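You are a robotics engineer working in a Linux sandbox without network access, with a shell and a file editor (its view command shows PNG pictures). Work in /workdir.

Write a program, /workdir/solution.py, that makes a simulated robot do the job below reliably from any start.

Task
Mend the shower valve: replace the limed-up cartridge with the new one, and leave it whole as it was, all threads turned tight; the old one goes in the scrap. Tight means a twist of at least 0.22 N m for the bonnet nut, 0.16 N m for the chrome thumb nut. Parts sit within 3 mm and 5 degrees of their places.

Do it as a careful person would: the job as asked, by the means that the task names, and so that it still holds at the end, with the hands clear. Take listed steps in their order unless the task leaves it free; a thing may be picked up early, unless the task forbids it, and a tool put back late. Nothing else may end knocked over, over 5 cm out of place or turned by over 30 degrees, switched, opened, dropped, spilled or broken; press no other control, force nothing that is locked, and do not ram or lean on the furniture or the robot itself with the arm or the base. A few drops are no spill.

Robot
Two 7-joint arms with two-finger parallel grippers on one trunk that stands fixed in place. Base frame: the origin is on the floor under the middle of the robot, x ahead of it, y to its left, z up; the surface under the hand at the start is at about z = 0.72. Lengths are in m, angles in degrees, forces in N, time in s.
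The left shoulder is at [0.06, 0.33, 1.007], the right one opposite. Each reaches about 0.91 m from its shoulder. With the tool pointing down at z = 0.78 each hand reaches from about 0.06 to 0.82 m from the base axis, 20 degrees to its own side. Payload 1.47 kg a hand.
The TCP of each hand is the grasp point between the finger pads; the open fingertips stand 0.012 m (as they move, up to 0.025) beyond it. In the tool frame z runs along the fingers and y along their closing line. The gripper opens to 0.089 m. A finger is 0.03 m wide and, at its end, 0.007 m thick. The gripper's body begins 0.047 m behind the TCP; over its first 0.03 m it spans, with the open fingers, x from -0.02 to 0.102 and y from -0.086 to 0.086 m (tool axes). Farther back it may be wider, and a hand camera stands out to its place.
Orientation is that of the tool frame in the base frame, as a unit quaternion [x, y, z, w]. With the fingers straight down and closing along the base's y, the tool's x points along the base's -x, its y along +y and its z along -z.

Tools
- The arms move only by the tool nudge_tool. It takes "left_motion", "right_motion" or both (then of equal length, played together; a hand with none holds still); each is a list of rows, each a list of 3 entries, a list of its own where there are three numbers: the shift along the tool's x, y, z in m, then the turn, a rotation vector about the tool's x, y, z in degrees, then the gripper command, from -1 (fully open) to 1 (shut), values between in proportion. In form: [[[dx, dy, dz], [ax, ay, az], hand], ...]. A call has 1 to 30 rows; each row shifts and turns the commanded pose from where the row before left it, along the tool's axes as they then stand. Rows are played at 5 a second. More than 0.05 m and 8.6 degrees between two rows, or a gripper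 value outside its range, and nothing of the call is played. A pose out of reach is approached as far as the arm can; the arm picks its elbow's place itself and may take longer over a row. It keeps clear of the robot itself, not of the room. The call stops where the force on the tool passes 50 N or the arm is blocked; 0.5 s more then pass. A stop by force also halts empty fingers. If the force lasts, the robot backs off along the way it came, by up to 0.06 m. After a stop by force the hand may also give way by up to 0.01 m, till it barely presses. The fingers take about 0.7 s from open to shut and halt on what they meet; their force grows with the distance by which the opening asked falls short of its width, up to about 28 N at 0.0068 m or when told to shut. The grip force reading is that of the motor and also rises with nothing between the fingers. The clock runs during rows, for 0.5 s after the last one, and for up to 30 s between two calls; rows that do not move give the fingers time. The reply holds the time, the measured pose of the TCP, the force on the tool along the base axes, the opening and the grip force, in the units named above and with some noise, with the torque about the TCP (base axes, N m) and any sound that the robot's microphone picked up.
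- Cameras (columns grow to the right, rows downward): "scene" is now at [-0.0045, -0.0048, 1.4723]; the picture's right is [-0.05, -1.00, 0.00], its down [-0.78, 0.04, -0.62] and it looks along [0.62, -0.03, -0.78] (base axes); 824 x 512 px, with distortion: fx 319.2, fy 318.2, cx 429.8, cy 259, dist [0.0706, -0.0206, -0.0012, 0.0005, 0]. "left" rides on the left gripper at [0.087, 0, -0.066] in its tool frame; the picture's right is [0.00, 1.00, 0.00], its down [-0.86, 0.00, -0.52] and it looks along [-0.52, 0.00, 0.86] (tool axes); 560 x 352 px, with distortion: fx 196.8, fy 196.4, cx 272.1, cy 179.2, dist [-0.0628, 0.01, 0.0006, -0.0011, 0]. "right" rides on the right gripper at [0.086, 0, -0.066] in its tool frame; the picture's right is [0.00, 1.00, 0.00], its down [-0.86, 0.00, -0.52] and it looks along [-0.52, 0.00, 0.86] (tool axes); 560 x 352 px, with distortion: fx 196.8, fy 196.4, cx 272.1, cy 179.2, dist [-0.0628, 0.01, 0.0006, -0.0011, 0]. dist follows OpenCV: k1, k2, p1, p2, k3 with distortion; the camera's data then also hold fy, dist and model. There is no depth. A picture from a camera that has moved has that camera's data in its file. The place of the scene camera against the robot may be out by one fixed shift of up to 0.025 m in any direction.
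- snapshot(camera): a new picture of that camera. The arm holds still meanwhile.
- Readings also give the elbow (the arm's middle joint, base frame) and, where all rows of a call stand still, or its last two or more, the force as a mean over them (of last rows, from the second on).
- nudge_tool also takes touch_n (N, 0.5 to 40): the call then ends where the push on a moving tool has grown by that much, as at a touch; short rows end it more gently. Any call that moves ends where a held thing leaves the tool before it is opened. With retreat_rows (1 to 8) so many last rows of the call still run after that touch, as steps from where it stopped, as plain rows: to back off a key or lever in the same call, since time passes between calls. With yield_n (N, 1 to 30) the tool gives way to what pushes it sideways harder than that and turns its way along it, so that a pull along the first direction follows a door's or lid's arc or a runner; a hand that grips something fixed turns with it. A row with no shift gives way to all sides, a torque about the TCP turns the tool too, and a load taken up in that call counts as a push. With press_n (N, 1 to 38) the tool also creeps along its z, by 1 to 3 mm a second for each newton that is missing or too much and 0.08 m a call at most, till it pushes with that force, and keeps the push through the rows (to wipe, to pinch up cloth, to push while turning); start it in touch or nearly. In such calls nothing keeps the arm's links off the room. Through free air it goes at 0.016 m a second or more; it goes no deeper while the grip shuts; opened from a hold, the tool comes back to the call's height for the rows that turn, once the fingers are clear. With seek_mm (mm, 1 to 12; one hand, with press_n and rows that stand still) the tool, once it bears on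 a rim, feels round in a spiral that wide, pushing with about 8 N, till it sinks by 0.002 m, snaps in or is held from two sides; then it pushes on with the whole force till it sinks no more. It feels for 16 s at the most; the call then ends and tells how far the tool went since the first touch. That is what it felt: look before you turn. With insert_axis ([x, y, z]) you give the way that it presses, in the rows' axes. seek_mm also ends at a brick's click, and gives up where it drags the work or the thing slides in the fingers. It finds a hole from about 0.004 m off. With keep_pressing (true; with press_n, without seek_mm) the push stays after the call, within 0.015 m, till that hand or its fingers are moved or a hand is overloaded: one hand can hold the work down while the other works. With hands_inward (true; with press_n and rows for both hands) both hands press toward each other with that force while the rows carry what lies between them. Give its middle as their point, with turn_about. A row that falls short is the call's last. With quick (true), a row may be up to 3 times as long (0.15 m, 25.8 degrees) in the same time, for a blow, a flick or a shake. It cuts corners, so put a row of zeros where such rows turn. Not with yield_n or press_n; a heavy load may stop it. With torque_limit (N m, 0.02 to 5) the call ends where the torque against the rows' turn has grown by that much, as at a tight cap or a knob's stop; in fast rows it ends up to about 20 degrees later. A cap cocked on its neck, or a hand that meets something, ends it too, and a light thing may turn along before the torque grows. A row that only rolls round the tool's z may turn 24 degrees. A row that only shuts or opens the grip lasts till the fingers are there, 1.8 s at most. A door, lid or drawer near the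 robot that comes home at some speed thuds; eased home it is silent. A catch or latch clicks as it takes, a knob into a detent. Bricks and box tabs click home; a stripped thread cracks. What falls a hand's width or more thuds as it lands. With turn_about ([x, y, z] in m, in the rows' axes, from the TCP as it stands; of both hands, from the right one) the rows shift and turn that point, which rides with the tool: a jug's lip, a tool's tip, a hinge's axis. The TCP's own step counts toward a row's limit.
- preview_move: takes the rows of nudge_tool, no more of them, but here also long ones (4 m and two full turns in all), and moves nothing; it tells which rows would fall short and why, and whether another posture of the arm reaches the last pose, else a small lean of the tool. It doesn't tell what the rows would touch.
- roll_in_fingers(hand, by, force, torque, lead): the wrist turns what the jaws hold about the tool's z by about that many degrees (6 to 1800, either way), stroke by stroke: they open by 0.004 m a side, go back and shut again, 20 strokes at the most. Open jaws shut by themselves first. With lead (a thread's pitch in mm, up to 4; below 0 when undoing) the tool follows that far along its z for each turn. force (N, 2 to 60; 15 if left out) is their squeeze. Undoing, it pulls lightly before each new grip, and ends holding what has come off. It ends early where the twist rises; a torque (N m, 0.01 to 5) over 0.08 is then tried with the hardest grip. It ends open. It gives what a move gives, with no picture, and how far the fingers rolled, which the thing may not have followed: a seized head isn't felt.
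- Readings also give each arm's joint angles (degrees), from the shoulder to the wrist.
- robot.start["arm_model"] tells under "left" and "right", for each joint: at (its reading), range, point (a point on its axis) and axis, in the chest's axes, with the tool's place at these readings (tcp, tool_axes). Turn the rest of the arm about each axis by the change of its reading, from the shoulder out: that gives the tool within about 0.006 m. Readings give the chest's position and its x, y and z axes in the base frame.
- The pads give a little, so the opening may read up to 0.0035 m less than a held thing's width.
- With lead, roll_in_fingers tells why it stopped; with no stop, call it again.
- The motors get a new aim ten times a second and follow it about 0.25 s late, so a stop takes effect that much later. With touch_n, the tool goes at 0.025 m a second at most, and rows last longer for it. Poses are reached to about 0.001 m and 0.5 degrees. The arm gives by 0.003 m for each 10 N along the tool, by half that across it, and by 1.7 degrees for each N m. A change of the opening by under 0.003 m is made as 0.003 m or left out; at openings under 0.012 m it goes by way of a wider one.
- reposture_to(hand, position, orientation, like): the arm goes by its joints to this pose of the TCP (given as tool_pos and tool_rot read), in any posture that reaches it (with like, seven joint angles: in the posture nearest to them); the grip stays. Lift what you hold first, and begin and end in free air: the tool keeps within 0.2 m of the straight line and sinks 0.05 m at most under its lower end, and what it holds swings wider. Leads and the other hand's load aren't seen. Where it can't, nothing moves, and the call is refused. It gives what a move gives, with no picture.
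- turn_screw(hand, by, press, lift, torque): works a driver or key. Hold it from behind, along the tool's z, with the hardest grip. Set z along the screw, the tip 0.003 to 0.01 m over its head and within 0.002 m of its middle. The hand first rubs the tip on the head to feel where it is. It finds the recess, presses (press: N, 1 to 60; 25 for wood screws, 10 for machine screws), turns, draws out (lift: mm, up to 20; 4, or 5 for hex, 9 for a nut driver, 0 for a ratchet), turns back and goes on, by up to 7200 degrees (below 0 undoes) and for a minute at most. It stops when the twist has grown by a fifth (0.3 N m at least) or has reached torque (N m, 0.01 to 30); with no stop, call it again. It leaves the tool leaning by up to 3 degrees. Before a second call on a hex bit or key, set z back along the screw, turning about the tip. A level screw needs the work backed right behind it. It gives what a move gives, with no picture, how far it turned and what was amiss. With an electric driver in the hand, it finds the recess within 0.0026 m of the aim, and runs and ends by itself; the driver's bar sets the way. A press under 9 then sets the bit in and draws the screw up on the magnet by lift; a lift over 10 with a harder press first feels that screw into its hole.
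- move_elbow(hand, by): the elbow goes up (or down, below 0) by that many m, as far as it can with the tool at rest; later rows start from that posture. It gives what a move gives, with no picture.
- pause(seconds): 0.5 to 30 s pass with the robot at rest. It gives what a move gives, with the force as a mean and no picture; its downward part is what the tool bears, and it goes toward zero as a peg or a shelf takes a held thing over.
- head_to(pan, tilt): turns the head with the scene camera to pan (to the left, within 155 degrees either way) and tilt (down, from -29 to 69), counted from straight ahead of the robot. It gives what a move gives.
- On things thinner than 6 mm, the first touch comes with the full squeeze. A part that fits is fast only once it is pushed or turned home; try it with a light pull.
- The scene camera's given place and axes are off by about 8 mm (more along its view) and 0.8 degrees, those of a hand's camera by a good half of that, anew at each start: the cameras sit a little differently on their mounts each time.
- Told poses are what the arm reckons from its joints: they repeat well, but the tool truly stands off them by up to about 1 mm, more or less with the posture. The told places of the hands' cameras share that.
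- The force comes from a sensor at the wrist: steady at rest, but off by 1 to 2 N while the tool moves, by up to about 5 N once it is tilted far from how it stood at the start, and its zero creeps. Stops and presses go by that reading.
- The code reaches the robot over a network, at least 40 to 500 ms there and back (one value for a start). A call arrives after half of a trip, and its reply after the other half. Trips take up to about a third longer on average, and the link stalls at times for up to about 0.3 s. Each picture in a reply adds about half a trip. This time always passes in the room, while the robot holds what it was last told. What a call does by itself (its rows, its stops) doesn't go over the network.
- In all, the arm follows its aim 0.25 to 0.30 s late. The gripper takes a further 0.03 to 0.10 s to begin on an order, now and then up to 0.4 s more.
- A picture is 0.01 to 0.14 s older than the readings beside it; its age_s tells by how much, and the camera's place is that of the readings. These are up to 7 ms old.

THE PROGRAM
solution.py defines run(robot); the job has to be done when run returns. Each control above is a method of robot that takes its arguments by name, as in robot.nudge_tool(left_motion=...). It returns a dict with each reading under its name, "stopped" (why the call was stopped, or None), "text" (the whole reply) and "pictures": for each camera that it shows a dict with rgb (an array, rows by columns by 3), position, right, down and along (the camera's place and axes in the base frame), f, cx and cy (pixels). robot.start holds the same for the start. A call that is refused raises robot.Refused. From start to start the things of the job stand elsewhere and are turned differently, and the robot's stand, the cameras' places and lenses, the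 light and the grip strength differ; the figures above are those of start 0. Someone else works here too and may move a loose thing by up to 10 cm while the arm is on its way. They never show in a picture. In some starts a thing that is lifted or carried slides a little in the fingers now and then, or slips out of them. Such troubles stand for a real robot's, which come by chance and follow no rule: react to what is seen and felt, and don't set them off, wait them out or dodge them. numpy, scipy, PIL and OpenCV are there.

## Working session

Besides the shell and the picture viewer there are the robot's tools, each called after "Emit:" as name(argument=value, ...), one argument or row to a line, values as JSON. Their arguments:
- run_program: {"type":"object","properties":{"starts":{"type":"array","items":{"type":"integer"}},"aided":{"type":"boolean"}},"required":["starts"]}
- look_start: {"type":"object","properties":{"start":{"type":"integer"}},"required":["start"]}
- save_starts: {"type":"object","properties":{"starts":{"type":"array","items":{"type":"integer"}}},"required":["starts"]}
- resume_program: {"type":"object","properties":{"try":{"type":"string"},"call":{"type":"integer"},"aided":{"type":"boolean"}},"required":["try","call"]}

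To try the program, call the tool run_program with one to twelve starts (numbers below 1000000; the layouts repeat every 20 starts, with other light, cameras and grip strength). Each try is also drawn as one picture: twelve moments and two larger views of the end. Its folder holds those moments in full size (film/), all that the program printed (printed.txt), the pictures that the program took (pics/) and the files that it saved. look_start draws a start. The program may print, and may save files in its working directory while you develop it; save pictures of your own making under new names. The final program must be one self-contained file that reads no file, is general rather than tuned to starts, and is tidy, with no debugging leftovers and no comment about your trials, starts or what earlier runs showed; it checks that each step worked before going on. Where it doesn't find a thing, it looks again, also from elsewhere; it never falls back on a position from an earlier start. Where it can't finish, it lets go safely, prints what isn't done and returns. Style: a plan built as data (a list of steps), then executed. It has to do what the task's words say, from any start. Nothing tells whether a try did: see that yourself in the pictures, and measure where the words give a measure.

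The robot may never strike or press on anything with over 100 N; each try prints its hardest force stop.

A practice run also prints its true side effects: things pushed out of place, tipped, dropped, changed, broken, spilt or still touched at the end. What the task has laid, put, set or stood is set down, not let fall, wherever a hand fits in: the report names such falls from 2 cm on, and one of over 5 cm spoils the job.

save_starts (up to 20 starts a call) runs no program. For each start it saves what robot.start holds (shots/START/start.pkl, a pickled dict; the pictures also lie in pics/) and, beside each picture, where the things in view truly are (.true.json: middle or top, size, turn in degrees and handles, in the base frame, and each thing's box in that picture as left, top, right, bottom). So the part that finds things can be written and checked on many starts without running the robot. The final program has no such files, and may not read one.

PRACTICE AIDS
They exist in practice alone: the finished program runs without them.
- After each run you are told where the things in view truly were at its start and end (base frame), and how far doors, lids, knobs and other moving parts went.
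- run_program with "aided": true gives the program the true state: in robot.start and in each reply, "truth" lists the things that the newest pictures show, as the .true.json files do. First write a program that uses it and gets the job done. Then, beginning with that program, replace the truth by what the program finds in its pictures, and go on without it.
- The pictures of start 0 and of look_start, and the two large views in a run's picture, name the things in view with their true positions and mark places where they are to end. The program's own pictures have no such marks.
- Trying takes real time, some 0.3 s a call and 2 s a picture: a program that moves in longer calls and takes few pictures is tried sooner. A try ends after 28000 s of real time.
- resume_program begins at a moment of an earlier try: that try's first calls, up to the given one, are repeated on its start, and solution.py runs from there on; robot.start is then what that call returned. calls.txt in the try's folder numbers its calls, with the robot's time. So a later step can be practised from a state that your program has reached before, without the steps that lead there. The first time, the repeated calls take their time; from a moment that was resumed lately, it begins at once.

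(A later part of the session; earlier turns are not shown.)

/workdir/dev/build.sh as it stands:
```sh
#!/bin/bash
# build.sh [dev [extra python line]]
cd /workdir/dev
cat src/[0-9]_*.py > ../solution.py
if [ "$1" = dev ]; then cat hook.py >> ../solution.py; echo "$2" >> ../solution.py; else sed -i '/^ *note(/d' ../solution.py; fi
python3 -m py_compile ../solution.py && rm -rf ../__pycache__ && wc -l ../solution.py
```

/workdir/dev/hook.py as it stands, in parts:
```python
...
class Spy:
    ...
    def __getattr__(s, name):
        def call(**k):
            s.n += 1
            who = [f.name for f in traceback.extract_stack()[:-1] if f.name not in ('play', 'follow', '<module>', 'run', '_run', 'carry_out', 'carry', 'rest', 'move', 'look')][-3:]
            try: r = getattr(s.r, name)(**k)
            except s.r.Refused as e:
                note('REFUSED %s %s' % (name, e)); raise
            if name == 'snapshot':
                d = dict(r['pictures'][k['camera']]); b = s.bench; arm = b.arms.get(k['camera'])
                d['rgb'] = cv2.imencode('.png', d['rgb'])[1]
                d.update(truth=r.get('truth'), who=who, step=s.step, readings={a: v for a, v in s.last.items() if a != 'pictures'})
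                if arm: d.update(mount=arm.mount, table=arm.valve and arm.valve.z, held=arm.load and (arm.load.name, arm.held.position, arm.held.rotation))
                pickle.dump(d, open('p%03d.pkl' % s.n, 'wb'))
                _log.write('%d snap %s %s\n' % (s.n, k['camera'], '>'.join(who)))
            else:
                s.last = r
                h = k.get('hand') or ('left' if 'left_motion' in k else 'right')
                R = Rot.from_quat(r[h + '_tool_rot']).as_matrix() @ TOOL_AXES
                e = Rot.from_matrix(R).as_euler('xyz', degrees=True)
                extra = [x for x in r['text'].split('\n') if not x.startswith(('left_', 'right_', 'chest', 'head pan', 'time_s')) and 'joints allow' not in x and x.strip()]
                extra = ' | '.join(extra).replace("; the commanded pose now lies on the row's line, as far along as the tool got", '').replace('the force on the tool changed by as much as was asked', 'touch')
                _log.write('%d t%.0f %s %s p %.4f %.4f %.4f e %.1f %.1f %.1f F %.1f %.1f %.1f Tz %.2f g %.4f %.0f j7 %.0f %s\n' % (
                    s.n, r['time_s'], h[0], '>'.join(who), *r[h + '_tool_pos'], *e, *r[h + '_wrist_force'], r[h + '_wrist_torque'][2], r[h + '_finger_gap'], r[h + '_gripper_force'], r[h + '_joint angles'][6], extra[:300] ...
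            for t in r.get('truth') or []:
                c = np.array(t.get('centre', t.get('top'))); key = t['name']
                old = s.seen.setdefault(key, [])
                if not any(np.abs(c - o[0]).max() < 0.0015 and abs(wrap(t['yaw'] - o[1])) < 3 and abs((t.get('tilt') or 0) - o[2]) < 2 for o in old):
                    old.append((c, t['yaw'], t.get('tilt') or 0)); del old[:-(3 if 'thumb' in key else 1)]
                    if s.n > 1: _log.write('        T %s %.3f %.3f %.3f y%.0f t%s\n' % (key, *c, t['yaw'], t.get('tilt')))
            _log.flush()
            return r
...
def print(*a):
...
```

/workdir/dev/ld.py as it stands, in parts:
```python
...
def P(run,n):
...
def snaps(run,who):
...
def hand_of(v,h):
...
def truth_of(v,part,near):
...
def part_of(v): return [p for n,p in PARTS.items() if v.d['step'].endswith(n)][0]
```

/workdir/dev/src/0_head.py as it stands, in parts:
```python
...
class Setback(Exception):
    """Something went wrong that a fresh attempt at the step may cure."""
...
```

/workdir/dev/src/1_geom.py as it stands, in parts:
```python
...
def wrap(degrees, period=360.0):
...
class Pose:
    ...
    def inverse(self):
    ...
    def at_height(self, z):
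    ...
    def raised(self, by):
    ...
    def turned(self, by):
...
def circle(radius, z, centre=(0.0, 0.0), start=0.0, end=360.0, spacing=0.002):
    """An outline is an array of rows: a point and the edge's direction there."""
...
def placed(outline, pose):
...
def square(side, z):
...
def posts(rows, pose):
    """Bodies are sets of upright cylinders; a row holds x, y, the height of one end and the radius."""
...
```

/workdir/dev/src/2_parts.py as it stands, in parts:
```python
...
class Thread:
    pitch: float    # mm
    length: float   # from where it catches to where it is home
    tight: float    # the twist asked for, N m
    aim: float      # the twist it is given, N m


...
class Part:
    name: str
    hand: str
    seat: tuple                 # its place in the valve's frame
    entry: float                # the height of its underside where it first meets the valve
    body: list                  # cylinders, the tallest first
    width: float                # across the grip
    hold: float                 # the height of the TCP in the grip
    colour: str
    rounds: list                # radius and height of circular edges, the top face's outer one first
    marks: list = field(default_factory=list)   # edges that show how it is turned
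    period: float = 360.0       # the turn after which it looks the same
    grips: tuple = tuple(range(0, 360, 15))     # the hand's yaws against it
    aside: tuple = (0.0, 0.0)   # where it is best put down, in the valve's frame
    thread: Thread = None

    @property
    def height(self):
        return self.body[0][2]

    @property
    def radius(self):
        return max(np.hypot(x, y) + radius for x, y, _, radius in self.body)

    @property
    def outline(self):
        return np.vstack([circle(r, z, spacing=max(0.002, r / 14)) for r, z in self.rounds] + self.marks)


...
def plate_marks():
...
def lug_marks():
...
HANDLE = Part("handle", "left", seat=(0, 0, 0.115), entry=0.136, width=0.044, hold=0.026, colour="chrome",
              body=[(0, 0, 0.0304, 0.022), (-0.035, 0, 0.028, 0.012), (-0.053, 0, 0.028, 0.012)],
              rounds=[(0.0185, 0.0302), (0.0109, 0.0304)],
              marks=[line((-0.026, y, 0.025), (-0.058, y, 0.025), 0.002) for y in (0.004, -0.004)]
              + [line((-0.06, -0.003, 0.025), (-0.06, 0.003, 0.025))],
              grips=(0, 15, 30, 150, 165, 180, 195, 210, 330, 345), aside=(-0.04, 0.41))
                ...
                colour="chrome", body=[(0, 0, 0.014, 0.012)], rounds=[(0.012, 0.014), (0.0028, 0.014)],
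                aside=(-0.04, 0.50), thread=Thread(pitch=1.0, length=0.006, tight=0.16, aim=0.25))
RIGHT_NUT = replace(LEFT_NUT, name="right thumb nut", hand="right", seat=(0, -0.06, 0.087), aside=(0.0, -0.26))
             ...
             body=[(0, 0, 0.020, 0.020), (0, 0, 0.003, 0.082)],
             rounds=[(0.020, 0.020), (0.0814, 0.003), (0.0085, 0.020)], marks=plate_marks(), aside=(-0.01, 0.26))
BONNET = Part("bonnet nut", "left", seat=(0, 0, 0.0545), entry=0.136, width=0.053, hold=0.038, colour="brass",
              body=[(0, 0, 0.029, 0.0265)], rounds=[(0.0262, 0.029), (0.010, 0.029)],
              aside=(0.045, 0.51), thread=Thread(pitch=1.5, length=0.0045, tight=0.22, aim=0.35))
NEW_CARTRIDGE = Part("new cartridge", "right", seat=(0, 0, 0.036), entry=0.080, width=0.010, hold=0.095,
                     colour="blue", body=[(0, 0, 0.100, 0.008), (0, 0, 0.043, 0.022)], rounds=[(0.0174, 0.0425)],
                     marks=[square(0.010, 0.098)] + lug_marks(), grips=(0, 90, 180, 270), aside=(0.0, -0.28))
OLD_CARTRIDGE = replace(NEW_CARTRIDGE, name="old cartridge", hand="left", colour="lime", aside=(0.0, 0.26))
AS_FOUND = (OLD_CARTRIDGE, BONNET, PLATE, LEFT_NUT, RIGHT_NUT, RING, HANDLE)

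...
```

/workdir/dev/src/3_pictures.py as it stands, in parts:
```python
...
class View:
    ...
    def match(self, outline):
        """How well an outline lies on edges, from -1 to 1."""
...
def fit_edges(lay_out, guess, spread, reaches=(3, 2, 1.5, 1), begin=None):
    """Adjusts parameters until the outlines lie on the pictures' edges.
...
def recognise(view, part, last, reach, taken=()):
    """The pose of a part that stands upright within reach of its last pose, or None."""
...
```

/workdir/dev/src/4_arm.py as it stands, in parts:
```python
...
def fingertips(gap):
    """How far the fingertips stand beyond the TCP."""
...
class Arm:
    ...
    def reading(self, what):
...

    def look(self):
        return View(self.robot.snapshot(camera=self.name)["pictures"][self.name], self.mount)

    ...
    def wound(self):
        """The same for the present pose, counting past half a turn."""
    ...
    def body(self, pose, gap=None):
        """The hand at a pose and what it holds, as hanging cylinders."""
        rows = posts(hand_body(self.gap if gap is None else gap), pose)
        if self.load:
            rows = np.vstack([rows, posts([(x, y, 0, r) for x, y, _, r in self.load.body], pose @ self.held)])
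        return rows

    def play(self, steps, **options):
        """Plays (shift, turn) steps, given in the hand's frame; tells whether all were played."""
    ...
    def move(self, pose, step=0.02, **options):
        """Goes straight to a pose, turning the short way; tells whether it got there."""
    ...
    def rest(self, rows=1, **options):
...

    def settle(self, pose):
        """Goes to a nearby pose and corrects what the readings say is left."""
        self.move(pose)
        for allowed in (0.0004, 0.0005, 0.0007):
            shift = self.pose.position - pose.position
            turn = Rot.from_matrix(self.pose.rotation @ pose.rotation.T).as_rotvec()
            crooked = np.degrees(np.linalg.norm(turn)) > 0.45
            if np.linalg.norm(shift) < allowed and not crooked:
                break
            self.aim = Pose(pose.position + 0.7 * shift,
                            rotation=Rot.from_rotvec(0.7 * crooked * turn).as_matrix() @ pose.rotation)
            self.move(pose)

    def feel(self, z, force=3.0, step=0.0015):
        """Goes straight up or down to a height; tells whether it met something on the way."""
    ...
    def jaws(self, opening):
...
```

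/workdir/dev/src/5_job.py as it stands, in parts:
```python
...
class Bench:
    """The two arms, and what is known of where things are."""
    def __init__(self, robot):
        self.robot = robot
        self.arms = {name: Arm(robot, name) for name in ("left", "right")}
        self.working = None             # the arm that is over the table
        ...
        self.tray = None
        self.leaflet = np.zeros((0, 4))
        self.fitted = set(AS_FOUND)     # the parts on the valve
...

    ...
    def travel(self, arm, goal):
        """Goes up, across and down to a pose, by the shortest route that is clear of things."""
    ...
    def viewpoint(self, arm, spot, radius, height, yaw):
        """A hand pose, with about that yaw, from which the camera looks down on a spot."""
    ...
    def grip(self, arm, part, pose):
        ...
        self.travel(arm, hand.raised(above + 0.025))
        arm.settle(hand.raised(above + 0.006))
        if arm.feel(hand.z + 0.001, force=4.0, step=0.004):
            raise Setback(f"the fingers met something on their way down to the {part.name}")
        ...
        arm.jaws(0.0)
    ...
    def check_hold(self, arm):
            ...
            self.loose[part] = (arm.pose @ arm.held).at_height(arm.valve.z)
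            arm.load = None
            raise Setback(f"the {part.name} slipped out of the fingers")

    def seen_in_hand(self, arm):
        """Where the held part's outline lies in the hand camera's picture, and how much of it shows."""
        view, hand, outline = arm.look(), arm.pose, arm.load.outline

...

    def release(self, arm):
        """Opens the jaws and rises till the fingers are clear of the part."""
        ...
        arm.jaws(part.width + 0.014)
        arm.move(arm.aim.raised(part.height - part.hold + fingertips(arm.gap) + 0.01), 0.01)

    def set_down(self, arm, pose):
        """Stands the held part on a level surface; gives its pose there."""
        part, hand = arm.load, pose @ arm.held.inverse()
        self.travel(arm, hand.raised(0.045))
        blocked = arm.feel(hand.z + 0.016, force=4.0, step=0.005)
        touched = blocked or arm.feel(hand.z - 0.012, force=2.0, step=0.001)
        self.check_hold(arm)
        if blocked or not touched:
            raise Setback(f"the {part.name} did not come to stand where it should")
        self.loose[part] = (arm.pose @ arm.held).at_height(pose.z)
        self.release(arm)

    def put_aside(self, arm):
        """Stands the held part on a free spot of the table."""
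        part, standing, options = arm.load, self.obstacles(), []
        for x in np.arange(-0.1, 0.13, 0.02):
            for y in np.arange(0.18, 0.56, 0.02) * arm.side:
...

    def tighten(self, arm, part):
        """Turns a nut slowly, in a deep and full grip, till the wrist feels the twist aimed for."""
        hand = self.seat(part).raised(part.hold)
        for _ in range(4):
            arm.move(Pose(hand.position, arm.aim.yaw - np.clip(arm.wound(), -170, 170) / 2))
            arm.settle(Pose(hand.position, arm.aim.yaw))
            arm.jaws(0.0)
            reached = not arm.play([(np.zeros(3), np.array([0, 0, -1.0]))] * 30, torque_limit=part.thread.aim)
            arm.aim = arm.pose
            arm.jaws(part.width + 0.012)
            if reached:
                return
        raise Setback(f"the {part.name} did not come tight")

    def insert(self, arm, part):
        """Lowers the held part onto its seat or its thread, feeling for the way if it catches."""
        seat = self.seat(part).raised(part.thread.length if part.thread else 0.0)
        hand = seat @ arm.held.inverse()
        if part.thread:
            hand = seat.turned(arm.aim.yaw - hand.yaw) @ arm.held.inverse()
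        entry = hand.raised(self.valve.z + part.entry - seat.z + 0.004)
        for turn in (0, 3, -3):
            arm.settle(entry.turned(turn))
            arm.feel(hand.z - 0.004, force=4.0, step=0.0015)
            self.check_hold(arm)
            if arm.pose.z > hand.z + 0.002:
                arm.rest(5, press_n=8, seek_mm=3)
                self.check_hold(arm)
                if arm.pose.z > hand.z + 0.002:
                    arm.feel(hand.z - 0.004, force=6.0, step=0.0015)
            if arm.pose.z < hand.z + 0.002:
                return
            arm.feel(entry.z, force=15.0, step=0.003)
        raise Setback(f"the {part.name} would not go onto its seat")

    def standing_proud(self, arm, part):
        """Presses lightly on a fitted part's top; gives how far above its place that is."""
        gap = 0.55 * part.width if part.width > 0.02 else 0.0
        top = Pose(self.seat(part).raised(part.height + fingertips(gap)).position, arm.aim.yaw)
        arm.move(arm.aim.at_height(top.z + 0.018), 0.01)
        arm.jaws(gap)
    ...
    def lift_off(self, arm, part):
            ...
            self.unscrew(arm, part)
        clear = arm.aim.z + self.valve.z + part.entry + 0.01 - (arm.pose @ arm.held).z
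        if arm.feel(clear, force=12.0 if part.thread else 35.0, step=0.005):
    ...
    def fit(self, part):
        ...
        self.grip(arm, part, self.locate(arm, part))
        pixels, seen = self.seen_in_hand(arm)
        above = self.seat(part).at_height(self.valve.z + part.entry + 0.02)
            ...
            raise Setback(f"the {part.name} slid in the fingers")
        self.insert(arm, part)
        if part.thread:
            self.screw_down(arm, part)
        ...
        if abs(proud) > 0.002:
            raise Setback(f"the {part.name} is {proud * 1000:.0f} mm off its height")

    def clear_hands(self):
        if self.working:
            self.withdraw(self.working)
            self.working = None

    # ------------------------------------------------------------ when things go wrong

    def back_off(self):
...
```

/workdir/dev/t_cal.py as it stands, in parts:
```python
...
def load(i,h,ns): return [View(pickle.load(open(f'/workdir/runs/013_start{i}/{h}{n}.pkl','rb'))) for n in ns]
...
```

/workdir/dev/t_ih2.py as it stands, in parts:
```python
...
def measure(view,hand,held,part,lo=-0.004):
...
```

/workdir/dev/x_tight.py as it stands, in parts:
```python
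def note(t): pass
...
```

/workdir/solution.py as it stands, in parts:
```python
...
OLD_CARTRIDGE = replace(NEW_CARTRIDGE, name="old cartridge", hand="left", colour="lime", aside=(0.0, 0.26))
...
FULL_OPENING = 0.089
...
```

View /workdir/pics/a.png

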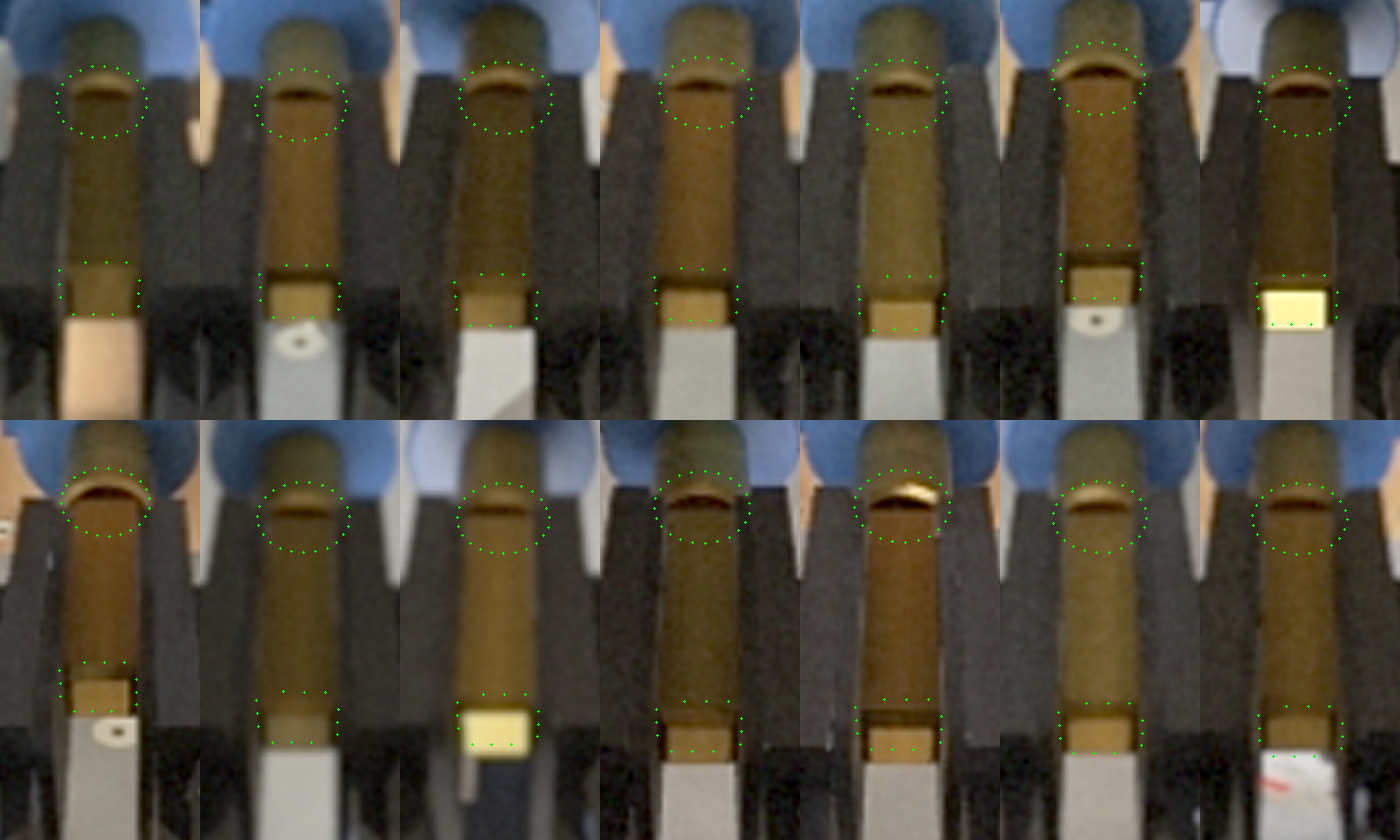

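```bash
cd /workdir/dev && cat > t_ih3.py <<'E'
from ld import *
import t_ih2
V={0:np.vstack([square(0.008,0.1),circle(0.0174,0.0425,spacing=0.004)]),
1:np.vstack([square(0.0085,0.1),circle(0.0174,0.0425,spacing=0.003),circle(0.0065,0.06)]),
2:np.vstack([square(0.008,0.1),NEW_CARTRIDGE.outline]),
3:np.vstack([square(0.008,0.1)]+lug_marks()+[circle(0.0174,0.0425)]),
}
for kind,o in V.items():
  row=[];T=[]
  for s in range(20,32):
    run=f'015_start{s}'
    for n in snaps(run,'seen_in_hand'):
        v=P(run,n); part=part_of(v)
        if part is not NEW_CARTRIDGE: continue
        h=hand_of(v,part.hand); held=Pose(v.d['held'][1],rotation=v.d['held'][2]); t=truth_of(v,part,h.position)
        t_ih2.edges_of=lambda p:o
        f,seen,m=t_ih2.measure(v,h,held,part)
        row.append(((f[2]-((h.inverse()@t).z-held.z))*1e3,seen,m))
  r=np.array(row); print(kind,r[:,0].round(1).tolist(),'seen min %.2f mean %.2f match min %.2f mean %.2f'%(r[:,1].min(),r[:,1].mean(),r[:,2].min(),r[:,2].mean()))
E
python3 t_ih3.py
```

```text
0 [0.1, 0.1, -0.3, 0.2, -0.6, 0.1, 0.2, 0.4, 0.5, 0.8, -0.3, -0.4, -0.6, -0.0, -0.2, 0.4, 0.7, 0.8, 0.3, 0.1, -0.2, 0.1, 0.0, -0.5, -0.5, 0.2, 0.6, 0.6, 0.7, 0.7, 0.6, -1.1, -1.9, -8.1, -8.2, 0.0, -0.1] seen min 0.44 mean 0.61 match min 0.36 mean 0.61
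1 [0.4, 0.0, -0.5, 0.3, 0.3, 0.1, 0.9, 0.7, 0.7, 1.2, -0.3, -0.1, -0.3, 0.2, 0.1, 0.6, 1.2, 1.1, 0.9, -0.1, -0.3, -0.1, 0.1, -0.7, -0.8, 0.6, 0.9, 1.0, 0.5, 1.0, 0.8, -1.3, -2.2, -8.5, -8.2, -0.1, -0.4] seen min 0.35 mean 0.46 match min 0.35 mean 0.43
2 [0.3, 0.4, 0.6, 0.3, 0.3, 0.5, 0.7, 0.6, 0.7, 1.3, -0.1, -0.2, -0.4, 0.0, 0.4, 0.5, 1.2, 1.1, 0.9, 0.8, 0.2, 0.0, -0.0, 0.1, 0.0, 0.5, 0.8, 0.8, 1.2, 0.7, 0.7, -0.5, -1.3, -8.2, 1.3, 0.4, 0.2] seen min 0.28 mean 0.54 match min 0.29 mean 0.52
3 [0.1, 0.1, -0.3, -0.0, -0.5, 0.1, 0.3, 0.4, 0.5, 1.1, -0.4, -0.5, -0.5, -0.1, -0.3, 0.2, 0.8, 0.7, 0.6, 0.0, -0.4, -0.1, -0.6, -0.5, -0.5, 0.5, 0.5, 0.5, 0.7, 0.4, 0.5, -1.1, -1.9, -8.1, -1.4, 0.2, -0.1] seen min 0.19 mean 0.61 match min 0.24 mean 0.57
```

```bash
cd /workdir/dev && cp -r src src_v1 && python3 - <<'E'
def sub(path, old, new):
    s=open(path).read(); assert s.count(old)==1,(path,old,s.count(old)); open(path,'w').write(s.replace(old,new))
P='src/2_parts.py'
sub(P,"""    period: float = 360.0 ""","""    top: list = None            # edges that show between the fingers, if not all of these do
    period: float = 360.0 """)
sub(P,"""marks=plate_marks(), aside=(-0.01, 0.26))""","""marks=plate_marks(),
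             top=[circle(0.020, 0.020), circle(0.0085, 0.020)], aside=(-0.01, 0.26))""")
sub(P,"""marks=[square(0.010, 0.098)] + lug_marks(), grips=(0, 90, 180, 270), aside=(0.0, -0.28))""",
"""marks=[square(0.010, 0.098)] + lug_marks(),
                     top=[square(0.008, 0.100), circle(0.0174, 0.0425, spacing=0.004)],
                     grips=(0, 90, 180, 270), aside=(0.0, -0.28))""")
sub(P,"tight=0.16, aim=0.25","tight=0.16")
sub(P,"tight=0.22, aim=0.35","tight=0.22")
sub(P,"    aim: float      # the twist it is given, N m\n","")
J='src/5_job.py'
s=open(J).read()
a=s.index("    def seen_in_hand"); b=s.index("    def release")
s=s[:a]+'''    def check_slide(self, arm):
        """Sees with the hand's camera how far the held part has slid down or tipped in the fingers."""
        self.check_hold(arm)
        part, held = arm.load, find_in_hand(arm.look(), arm.load, arm.pose, arm.held)
        if held is None:
            raise Setback(f"the {part.name} does not sit square in the fingers")
        note(f"held {held.position.round(4)} pitch {np.degrees(held.rotation[0, 2]):.1f}")
        arm.held = held

'''+s[b:]
a=s.index("    def set_down"); b=s.index("    def put_aside")
s=s[:a]+'''    def set_down(self, arm, pose):
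        """Stands the held part on a level surface."""
        part, hand = arm.load, pose @ arm.held.inverse()
        self.travel(arm, hand.raised(0.06))
        lowest = pose.z + part.hold - 0.012
        touched = arm.feel(hand.z + 0.012, force=3.0, step=0.004) or arm.feel(lowest, force=2.0, step=0.001)
        self.check_hold(arm)
        if arm.underside > pose.z + 0.004:
            self.check_slide(arm)
        if arm.underside > pose.z + 0.004 or not touched:
            self.clutter = np.vstack([self.clutter, posts(part.body, pose)])
            raise Setback(f"the {part.name} did not come to stand where it should")
        self.loose[part] = Pose([*(arm.pose @ arm.held).position[:2], pose.z], (arm.pose @ arm.held).yaw)
        self.release(arm)

'''+s[b:]
s=s.replace("self.leaflet = np.zeros((0, 4))","self.clutter = np.zeros((0, 4)) # the leaflet, and spots that turned out not to be free")
s=s.replace("self.leaflet","self.clutter")
a=s.index("    def tighten"); b=s.index("    def standing_proud")
s=s[:a]+'''    def tighten(self, arm, part):
        """Turns a nut on in small steps, in a full grip, till the wrist at rest bears enough twist."""
        hand, still = self.seat(part).raised(part.hold), (np.zeros(3), np.zeros(3))
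        for margin in (0.07, 0.05, 0.03):
            arm.move(Pose(hand.position, arm.aim.yaw - np.clip(arm.wound(), -170, 170) / 2))
            arm.settle(Pose(hand.position, arm.aim.yaw))
            wanted, borne = arm.twist + part.thread.tight + margin, 0
            arm.jaws(0.0)
            for _ in range(25):
                arm.play([(np.zeros(3), np.array([0, 0, -2.0])), still])
                borne += arm.twist >= wanted
                if borne == 3:
                    break
            arm.aim = arm.pose
            arm.jaws(part.width + 0.012)
            if borne == 3:
                return
        raise Setback(f"the {part.name} did not come tight")

    def insert(self, arm, part):
        """Lowers the held part onto its seat or its thread, feeling for the way if it catches."""
        seat = self.seat(part).raised(part.thread.length if part.thread else 0.0)
        if part.thread:
            seat = seat.turned(arm.aim.yaw - arm.wound() + arm.held.yaw - seat.yaw)
        entry, lowest = seat.at_height(self.valve.z + part.entry + 0.005), seat.z + part.hold - 0.004

        def seated():
            self.check_hold(arm)
            return arm.underside < seat.z + 0.002

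        self.travel(arm, entry.raised(0.025) @ arm.held.inverse())
        for turn in (0, 3, -3):
            self.check_slide(arm)
            arm.settle(entry.turned(turn) @ arm.held.inverse(), 0.0005)
            arm.feel(lowest, force=4.0, step=0.0015)
            if not seated():
                self.check_slide(arm)
            if not seated():
                arm.rest(5, press_n=8, seek_mm=3)
            if not seated():
                arm.feel(lowest, force=6.0, step=0.0015)
            if seated():
                return
            arm.feel(arm.aim.z + entry.z - arm.underside, force=15.0, step=0.003)
        raise Setback(f"the {part.name} would not go onto its seat")

'''+s[b:]
a=s.index("        pixels, seen = self.seen_in_hand(arm)"); b=s.index("        self.insert(arm, part)\n        if part.thread")
s=s[:a]+s[b:]
s=s.replace('''            raise Setback(f"the {part.name} is {proud * 1000:.0f} mm off its height")
''','''            raise Setback(f"the {part.name} is {proud * 1000:.0f} mm off its height")
        if part is HANDLE:
            seat = self.seat(part)
            self.travel(arm, self.viewpoint(arm, seat.position, part.radius, 0.11, arm.aim.yaw))
            pose = recognise(arm.look(), part, seat, 0.01)
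            note(f"handle yaw {pose and pose.yaw - seat.yaw}")
            if pose is None or abs(wrap(pose.yaw - seat.yaw)) > 3.5:
                raise Setback("the handle does not point as it did")
''')
s=s.replace('''        arm.load = None
        self.fitted.add(part)
        while True:''','''        arm.load = None
        self.fitted.add(part)
        if arm.held.z < -part.hold - 0.002:
            arm.jaws(part.width + 0.012)
            arm.settle(Pose(hand.raised(thread.length).position, arm.aim.yaw))
        while True:''')
s=s.replace('''        arm.settle(hand.raised(above + 0.006))
        if arm.feel''','''        arm.move(hand.raised(above + 0.006))
        if arm.feel''')
s=s.replace('''        arm.move(arm.aim.raised(part.height - part.hold + fingertips(arm.gap) + 0.01), 0.01)''','''        arm.move(arm.aim.raised(part.height + arm.held.z + fingertips(arm.gap) + 0.01), 0.01)''')
s=s.replace('''clear = arm.aim.z + self.valve.z + part.entry + 0.01 - (arm.pose @ arm.held).z''','''clear = arm.aim.z + self.valve.z + part.entry + 0.01 - arm.underside''')
open(J,'w').write(s)
A='src/4_arm.py'
sub(A,'''    def look(self):''','''    @property
    def twist(self):
        """The torque against a clockwise turn, as seen from above."""
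        return self.reading("wrist_torque")[2]

    @property
    def underside(self):
        """The height of the held part's underside."""
        return (self.pose @ self.held).z

    def look(self):''')
sub(A,'''        """The hand at a pose and what it holds, as hanging cylinders."""''','''        """The hand at a pose and what it holds, as hanging cylinders, with room for a slide in the fingers."""''')
sub(A,"posts([(x, y, 0, r) for x, y, _, r in self.load.body], pose @ self.held)","posts([(x, y, -0.01, r) for x, y, _, r in self.load.body], pose @ self.held)")
sub(A,'''    def settle(self, pose):''','''    def settle(self, pose, within=0.0008):''')
sub(A,"for allowed in (0.0004, 0.0005, 0.0007):","for allowed in (within, within, within + 0.0002):")
open('src/3_pictures.py','a').write('''

def find_in_hand(view, part, hand, held):
    """A held part's pose in the hand's frame, given that it may have slid down since; or None."""
    outline = np.vstack(part.top) if part.top else part.outline
    upright = Pose([held.position[0], 0, -part.hold], held.yaw)

    def shifted(p):
        return Pose([0, p[0], p[1]], rotation=Rot.from_euler("y", p[2], True).as_matrix()) @ upright

    def laid(p):
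        return placed(outline, hand @ shifted(p))

    deepest = part.height - part.hold + fingertips(part.width)
    guess = max(([y, z, 0] for y in (-0.001, 0, 0.001) for z in np.arange(0.005, -deepest, -0.0005)),
                key=lambda p: view.match(laid(p)))
    spread = (0.001, 0.001, 2.0 if part is HANDLE else 0.01)
    fit, seen = fit_edges(lambda p: [(view, laid(p))], guess, spread, (2, 1.5, 1))
    note(f"in hand {fit.round(4)} seen {seen:.2f}")
    if seen < 0.3:
        return None
    return shifted([0, fit[1] * (abs(fit[1]) > 0.0012), fit[2] * (abs(fit[2]) > 1.7)])
''')
E
./build.sh dev
```

```text
1218 ../solution.py
```

```bash
cd /workdir/dev && python3 - <<'E'
def sub(path, old, new):
    s=open(path).read(); assert s.count(old)==1,(path,old,s.count(old)); open(path,'w').write(s.replace(old,new))
P='src/3_pictures.py'
sub(P,'''    upright = Pose([held.position[0], 0, -part.hold], held.yaw)

    def shifted(p):
        return Pose([0, p[0], p[1]], rotation=Rot.from_euler("y", p[2], True).as_matrix()) @ upright
''','''
    def shifted(p):
        tipped = Pose([held.position[0], p[0], p[1] - part.hold], rotation=Rot.from_euler("y", p[2], True).as_matrix())
        return tipped @ Pose(yaw=held.yaw)
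''')
H='hook.py'
sub(H,'''            try: r = getattr(s.r, name)(**k)
''','''            drop = globals().get('DROPS', {}).get(getattr(s, 'step', None))
            if drop and name == 'nudge_tool' and s.bench.working and s.bench.working.load and drop[0] in who:
                arm = s.bench.working; key = arm.name + '_motion'; rows = k[key]; del DROPS[s.step]
                rng = np.random.default_rng(int(abs(s.start['left_tool_pos'][0] * 1e4 + s.start['right_tool_pos'][1] * 1e5)) + s.n)
                at = min(int(rng.uniform(*drop[1:]) * len(rows)), len(rows) - 1)
                wide = 1 - 2 * (arm.load.width + 0.006) / FULL_OPENING
                rows = rows[:at] + [[a, b, wide] for a, b, _ in rows[at:at + 3]]
                s.r.nudge_tool(**{key: rows + [[[0, 0, 0], [0, 0, 0], wide]]}); note('DROP %s at row %d of %d' % (arm.load.name, at, len(k[key])))
                r = s.r.nudge_tool(**{key: [[[0, 0, 0], [0, 0, 0], 1]]}); r['stopped'] = 'the held thing left the tool'
                fake = r
            else: fake = None
            try: r = fake or getattr(s.r, name)(**k)
''')
E
cat > x_drop.py <<'E'
DROPS={w:('travel',0.0,0.75) for w,*_ in PLAN[3:11]}
def _scrap(self,part):
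    arm=self.use(part.hand)
    if part in self.fitted: self.lift_off(arm,part)
    if arm.load: self.put_aside(arm)
def _fit(self,part):
    if 'fit the new cartridge' in DROPS: Bench.fit(self,part)
def _end(self):
    self.clear_hands()
    self.robot.snapshot(camera='scene')
    for t in self.robot.r.snapshot(camera='scene')['truth']:
        c=np.array(t.get('centre',t.get('top')))-self.valve.position
        note('END %s %.3f %.3f %.3f y%.0f t%s'%(t['name'],*c,t['yaw'],t.get('tilt')))
PLAN[9]=(PLAN[9][0],_scrap,OLD_CARTRIDGE); PLAN[10]=(PLAN[10][0],_fit,NEW_CARTRIDGE); PLAN[11:]=[('end',_end)]
def _giveup(self): _end(self)
Bench.give_up=_giveup
_ch=Bench.check_hold
def _c(self,arm):
    part=arm.load
    try: _ch(self,arm)
    except Setback: self.loose.pop(part,None); raise
Bench.check_hold=_c
E
./build.sh dev; cat x_drop.py >> ../solution.py; python3 -m py_compile ../solution.py
```

```text
1229 ../solution.py
```

Emit:
run_program(
  starts=[32,33,34,35,36,37,38,39],
  aided=true,
)

```text
start 32: the program ran to its end; ended at 774 s after 164 calls; force stops 0; side effects: valve bonnet was dropped, not set down; valve plate was dropped, not set down; valve handle was dropped, not set down; valve new was dropped, not set down; picture: runs/018_start32/film.png
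truly, at the start (base frame, m): new cartridge middle [0.54, -0.183, 0.77], turned 29.0 degrees; face plate middle [0.475, 0.0, 0.814], turned -90.0 degrees; shower handle middle [0.455, 0.0, 0.85], turned -90.0 degrees; chrome thumb nut middle [0.475, 0.06, 0.814], turned -90.0 degrees; chrome thumb nut middle [0.475, -0.06, 0.814], turned -90.0 degrees; scrap top [0.635, 0.36, 0.724], turned -90.0 degrees; scrap tray middle [0.635, 0.36, 0.735], turned -90.0 degrees
truly, at the end (base frame, m): new cartridge middle [0.61, -0.222, 0.738], turned -174.0 degrees; face plate middle [0.439, 0.172, 0.755], turned -69.0 degrees; shower handle middle [0.456, 0.406, 0.735], turned -73.0 degrees; bonnet nut middle [0.455, 0.251, 0.741], turned 144.0 degrees; chrome thumb nut middle [0.474, 0.377, 0.727], turned -92.0 degrees; chrome thumb nut middle [0.528, 0.111, 0.751], turned -96.0 degrees; limed-up cartridge middle [0.473, 0.0, 0.806], turned -90.0 degrees; scrap top [0.635, 0.36, 0.724], turned -90.0 degrees; scrap tray middle [0.635, 0.36, 0.735], turned -90.0 degrees
take off the handle: the handle slipped out of the fingers
take off the stop ring: the stop ring slipped out of the fingers
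undo the left thumb nut: the left thumb nut slipped out of the fingers
undo the right thumb nut: the right thumb nut slipped out of the fingers
take off the face plate: the face plate slipped out of the fingers
undo the bonnet nut: the bonnet nut slipped out of the fingers
put the old cartridge in the scrap: the old cartridge slipped out of the fingers
fit the new cartridge: the new cartridge slipped out of the fingers
The valve is mended.

start 33: the program ran to its end; ended at 754 s after 161 calls; force stops 0; side effects: valve nut1 on the floor; valve worn was dropped, not set down; picture: runs/018_start33/film.png
truly, at the start (base frame, m): new cartridge middle [0.505, -0.249, 0.77], turned 100.0 degrees; face plate middle [0.425, 0.0, 0.814], turned -90.0 degrees; shower handle middle [0.405, 0.0, 0.85], turned -90.0 degrees; chrome thumb nut middle [0.425, 0.06, 0.814], turned -90.0 degrees; chrome thumb nut middle [0.425, -0.06, 0.814], turned -90.0 degrees; scrap top [0.585, 0.36, 0.724], turned -90.0 degrees; shower valve leaflet middle [0.706, -0.044, 0.853], turned -71.0 degrees; scrap tray middle [0.585, 0.36, 0.735], turned -90.0 degrees
truly, at the end (base frame, m): 
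take off the handle: the handle slipped out of the fingers
take off the stop ring: the stop ring slipped out of the fingers
undo the left thumb nut: the left thumb nut slipped out of the fingers
undo the right thumb nut: the right thumb nut slipped out of the fingers
take off the face plate: the face plate slipped out of the fingers
undo the bonnet nut: the bonnet nut slipped out of the fingers
put the old cartridge in the scrap: the old cartridge slipped out of the fingers
fit the new cartridge: the new cartridge slipped out of the fingers
The valve is mended.

start 34: the program ran to its end; ended at 770 s after 161 calls; force stops 0; side effects: valve worn was dropped, not set down; picture: runs/018_start34/film.png
truly, at the start (base frame, m): new cartridge middle [0.491, -0.179, 0.77], turned 11.0 degrees; face plate middle [0.575, 0.0, 0.814], turned -90.0 degrees; stop ring middle [0.575, 0.0, 0.83], turned -90.0 degrees; shower handle middle [0.555, 0.0, 0.85], turned -90.0 degrees; chrome thumb nut middle [0.575, 0.06, 0.814], turned -90.0 degrees; chrome thumb nut middle [0.575, -0.06, 0.814], turned -90.0 degrees; scrap top [0.735, 0.36, 0.724], turned -90.0 degrees
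truly, at the end (base frame, m): new cartridge middle [0.559, -0.177, 0.736], turned 98.0 degrees; face plate middle [0.562, 0.241, 0.741], turned -90.0 degrees; shower handle middle [0.67, 0.213, 0.737], turned -82.0 degrees; bonnet nut middle [0.688, 0.299, 0.75], turned -170.0 degrees; chrome thumb nut middle [0.568, 0.201, 0.727], turned 57.0 degrees; chrome thumb nut middle [0.502, -0.267, 0.731], turned -5.0 degrees; limed-up cartridge middle [0.638, 0.239, 0.746], turned 6.0 degrees; scrap top [0.747, 0.371, 0.724], turned -89.0 degrees
take off the handle: the handle slipped out of the fingers
take off the stop ring: the stop ring slipped out of the fingers
undo the left thumb nut: the left thumb nut slipped out of the fingers
undo the right thumb nut: the right thumb nut slipped out of the fingers
take off the face plate: the face plate slipped out of the fingers
undo the bonnet nut: the bonnet nut slipped out of the fingers
put the old cartridge in the scrap: the old cartridge slipped out of the fingers
fit the new cartridge: the new cartridge slipped out of the fingers
The valve is mended.

start 35: the program ran to its end; ended at 585 s after 147 calls; force stops 0; side effects: none; picture: runs/018_start35/film.png
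truly, at the start (base frame, m): new cartridge middle [0.496, -0.22, 0.77], turned -170.0 degrees; face plate middle [0.475, 0.05, 0.814], turned -90.0 degrees; shower handle middle [0.455, 0.05, 0.85], turned -90.0 degrees; chrome thumb nut middle [0.475, 0.11, 0.814], turned -90.0 degrees; chrome thumb nut middle [0.475, -0.01, 0.814], turned -90.0 degrees; scrap top [0.635, 0.41, 0.724], turned -90.0 degrees
truly, at the end (base frame, m): new cartridge middle [0.496, -0.22, 0.77], turned -170.0 degrees; face plate middle [0.476, 0.049, 0.814], turned -90.0 degrees; stop ring middle [0.512, 0.404, 0.725], turned -39.0 degrees; shower handle middle [0.48, 0.302, 0.737], turned -158.0 degrees; chrome thumb nut middle [0.345, 0.27, 0.727], turned 105.0 degrees; chrome thumb nut middle [0.473, -0.102, 0.734], turned 43.0 degrees; limed-up cartridge middle [0.473, 0.05, 0.806], turned -90.0 degrees; scrap top [0.635, 0.41, 0.724], turned -90.0 degrees; scrap tray middle [0.635, 0.41, 0.735], turned -90.0 degrees
take off the handle: the handle slipped out of the fingers
take off the stop ring: the stop ring slipped out of the fingers
undo the left thumb nut: the left thumb nut slipped out of the fingers
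undo the right thumb nut: the right thumb nut slipped out of the fingers
take off the face plate: the face plate slipped out of the fingers
undo the bonnet nut: the fingers met something on their way down to the bonnet nut
undo the bonnet nut: the fingers met something on their way down to the bonnet nut
undo the bonnet nut: the fingers met something on their way down to the bonnet nut
undo the bonnet nut: the fingers met something on their way down to the bonnet nut
undo the bonnet nut: the fingers met something on their way down to the bonnet nut
undo the bonnet nut: the fingers met something on their way down to the bonnet nut
Stopped: 6 attempts failed. Not done: undo the bonnet nut; put the old cartridge in the scrap; fit the new cartridge; end.

start 36: the program ran to its end; ended at 768 s after 160 calls; force stops 0; side effects: valve nut0 on the floor; valve worn was dropped, not set down; picture: runs/018_start36/film.png
truly, at the start (base frame, m): new cartridge middle [0.602, -0.245, 0.77], turned -75.0 degrees; face plate middle [0.475, 0.0, 0.814], turned -90.0 degrees; shower handle middle [0.455, 0.0, 0.85], turned -90.0 degrees; chrome thumb nut middle [0.475, 0.06, 0.814], turned -90.0 degrees; chrome thumb nut middle [0.475, -0.06, 0.814], turned -90.0 degrees; scrap top [0.635, 0.36, 0.724], turned -90.0 degrees; scrap tray middle [0.635, 0.36, 0.735], turned -90.0 degrees
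truly, at the end (base frame, m): new cartridge middle [0.602, -0.245, 0.77], turned -75.0 degrees; face plate middle [0.464, 0.169, 0.758], turned -97.0 degrees; stop ring middle [0.708, 0.093, 0.725], turned 152.0 degrees; shower handle middle [0.492, 0.259, 0.735], turned -76.0 degrees; bonnet nut middle [0.473, 0.338, 0.735], turned -132.0 degrees; chrome thumb nut middle [0.769, -0.116, 0.013], turned 148.0 degrees; chrome thumb nut middle [0.508, -0.203, 0.727], turned -62.0 degrees; limed-up cartridge middle [0.525, 0.236, 0.741], turned 49.0 degrees; scrap top [0.635, 0.361, 0.724], turned -90.0 degrees; scrap tray middle [0.635, 0.361, 0.735], turned -90.0 degrees
take off the handle: the handle slipped out of the fingers
take off the stop ring: the stop ring slipped out of the fingers
undo the left thumb nut: the left thumb nut slipped out of the fingers
undo the right thumb nut: the right thumb nut slipped out of the fingers
take off the face plate: the face plate slipped out of the fingers
undo the bonnet nut: the bonnet nut slipped out of the fingers
put the old cartridge in the scrap: the old cartridge slipped out of the fingers
fit the new cartridge: the new cartridge slipped out of the fingers
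The valve is mended.

start 37: the program ran to its end; ended at 168 s after 77 calls; force stops 0; side effects: none; picture: runs/018_start37/film.png
truly, at the start (base frame, m): new cartridge middle [0.629, -0.412, 0.77], turned -142.0 degrees; face plate middle [0.525, 0.0, 0.814], turned -90.0 degrees; shower handle middle [0.505, 0.0, 0.85], turned -90.0 degrees; chrome thumb nut middle [0.525, 0.06, 0.814], turned -90.0 degrees; chrome thumb nut middle [0.525, -0.06, 0.814], turned -90.0 degrees; scrap top [0.685, 0.36, 0.724], turned -90.0 degrees
truly, at the end (base frame, m): new cartridge middle [0.629, -0.412, 0.77], turned -142.0 degrees; face plate middle [0.525, 0.0, 0.814], turned -90.0 degrees; shower handle middle [0.506, -0.002, 0.85], turned -88.0 degrees; chrome thumb nut middle [0.525, 0.06, 0.814], turned -90.0 degrees; chrome thumb nut middle [0.525, -0.06, 0.814], turned -90.0 degrees; scrap top [0.685, 0.36, 0.724], turned -90.0 degrees
take off the handle: the handle slipped out of the fingers
take off the stop ring: the fingers met something on their way down to the stop ring
take off the stop ring: the fingers met something on their way down to the stop ring
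take off the stop ring: the fingers met something on their way down to the stop ring
take off the stop ring: the fingers met something on their way down to the stop ring
take off the stop ring: the fingers met something on their way down to the stop ring
take off the stop ring: the fingers met something on their way down to the stop ring
Stopped: 6 attempts failed. Not done: take off the stop ring; undo the left thumb nut; undo the right thumb nut; take off the face plate; undo the bonnet nut; put the old cartridge in the scrap; fit the new cartridge; end.

start 38: the program ran to its end; ended at 729 s after 162 calls; force stops 0; side effects: valve nut0 on the floor; valve worn was dropped, not set down; picture: runs/018_start38/film.png
truly, at the start (base frame, m): new cartridge middle [0.583, -0.334, 0.77], turned -138.0 degrees; face plate middle [0.475, -0.05, 0.814], turned -90.0 degrees; shower handle middle [0.455, -0.05, 0.85], turned -90.0 degrees; chrome thumb nut middle [0.475, 0.01, 0.814], turned -90.0 degrees; chrome thumb nut middle [0.475, -0.11, 0.814], turned -90.0 degrees; scrap top [0.635, 0.31, 0.724], turned -90.0 degrees
truly, at the end (base frame, m): new cartridge middle [0.626, -0.388, 0.739], turned -140.0 degrees; face plate middle [0.463, 0.131, 0.754], turned -90.0 degrees; stop ring middle [0.427, 0.253, 0.725], turned -157.0 degrees; shower handle middle [0.504, 0.231, 0.735], turned 40.0 degrees; bonnet nut middle [0.473, 0.009, 0.776], turned -36.0 degrees; chrome thumb nut middle [-0.172, 0.322, 0.007], turned -143.0 degrees; chrome thumb nut middle [0.485, -0.219, 0.727], turned -6.0 degrees; limed-up cartridge middle [0.584, -0.106, 0.737], turned 11.0 degrees; scrap top [0.635, 0.31, 0.724], turned -90.0 degrees
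take off the handle: the handle slipped out of the fingers
take off the stop ring: the stop ring slipped out of the fingers
undo the left thumb nut: the left thumb nut slipped out of the fingers
undo the right thumb nut: the right thumb nut slipped out of the fingers
take off the face plate: the face plate slipped out of the fingers
undo the bonnet nut: the bonnet nut slipped out of the fingers
put the old cartridge in the scrap: the old cartridge slipped out of the fingers
fit the new cartridge: the new cartridge slipped out of the fingers
The valve is mended.

start 39: the program ran to its end; ended at 157 s after 78 calls; force stops 2, the hardest at 58 N; side effects: none; picture: runs/018_start39/film.png
truly, at the start (base frame, m): new cartridge middle [0.54, -0.177, 0.77], turned -157.0 degrees; face plate middle [0.425, 0.05, 0.814], turned -90.0 degrees; shower handle middle [0.405, 0.05, 0.85], turned -90.0 degrees; chrome thumb nut middle [0.425, 0.11, 0.814], turned -90.0 degrees; chrome thumb nut middle [0.425, -0.01, 0.814], turned -90.0 degrees; scrap top [0.585, 0.41, 0.724], turned -90.0 degrees; scrap tray middle [0.585, 0.41, 0.735], turned -90.0 degrees
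truly, at the end (base frame, m): new cartridge middle [0.54, -0.177, 0.77], turned -157.0 degrees; face plate middle [0.425, 0.05, 0.814], turned -90.0 degrees; shower handle middle [0.406, 0.048, 0.85], turned -88.0 degrees; chrome thumb nut middle [0.425, 0.11, 0.814], turned -90.0 degrees; chrome thumb nut middle [0.425, -0.01, 0.814], turned -90.0 degrees; scrap top [0.585, 0.41, 0.724], turned -90.0 degrees; scrap tray middle [0.585, 0.41, 0.735], turned -90.0 degrees
take off the handle: the handle slipped out of the fingers
take off the stop ring: the fingers met something on their way down to the stop ring
take off the stop ring: the fingers met something on their way down to the stop ring
take off the stop ring: the fingers met something on their way down to the stop ring
take off the stop ring: the fingers met something on their way down to the stop ring
take off the stop ring: the fingers met something on their way down to the stop ring
take off the stop ring: the fingers met something on their way down to the stop ring
Stopped: 6 attempts failed. Not done: take off the stop ring; undo the left thumb nut; undo the right thumb nut; take off the face plate; undo the bonnet nut; put the old cartridge in the scrap; fit the new cartridge; end.
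```

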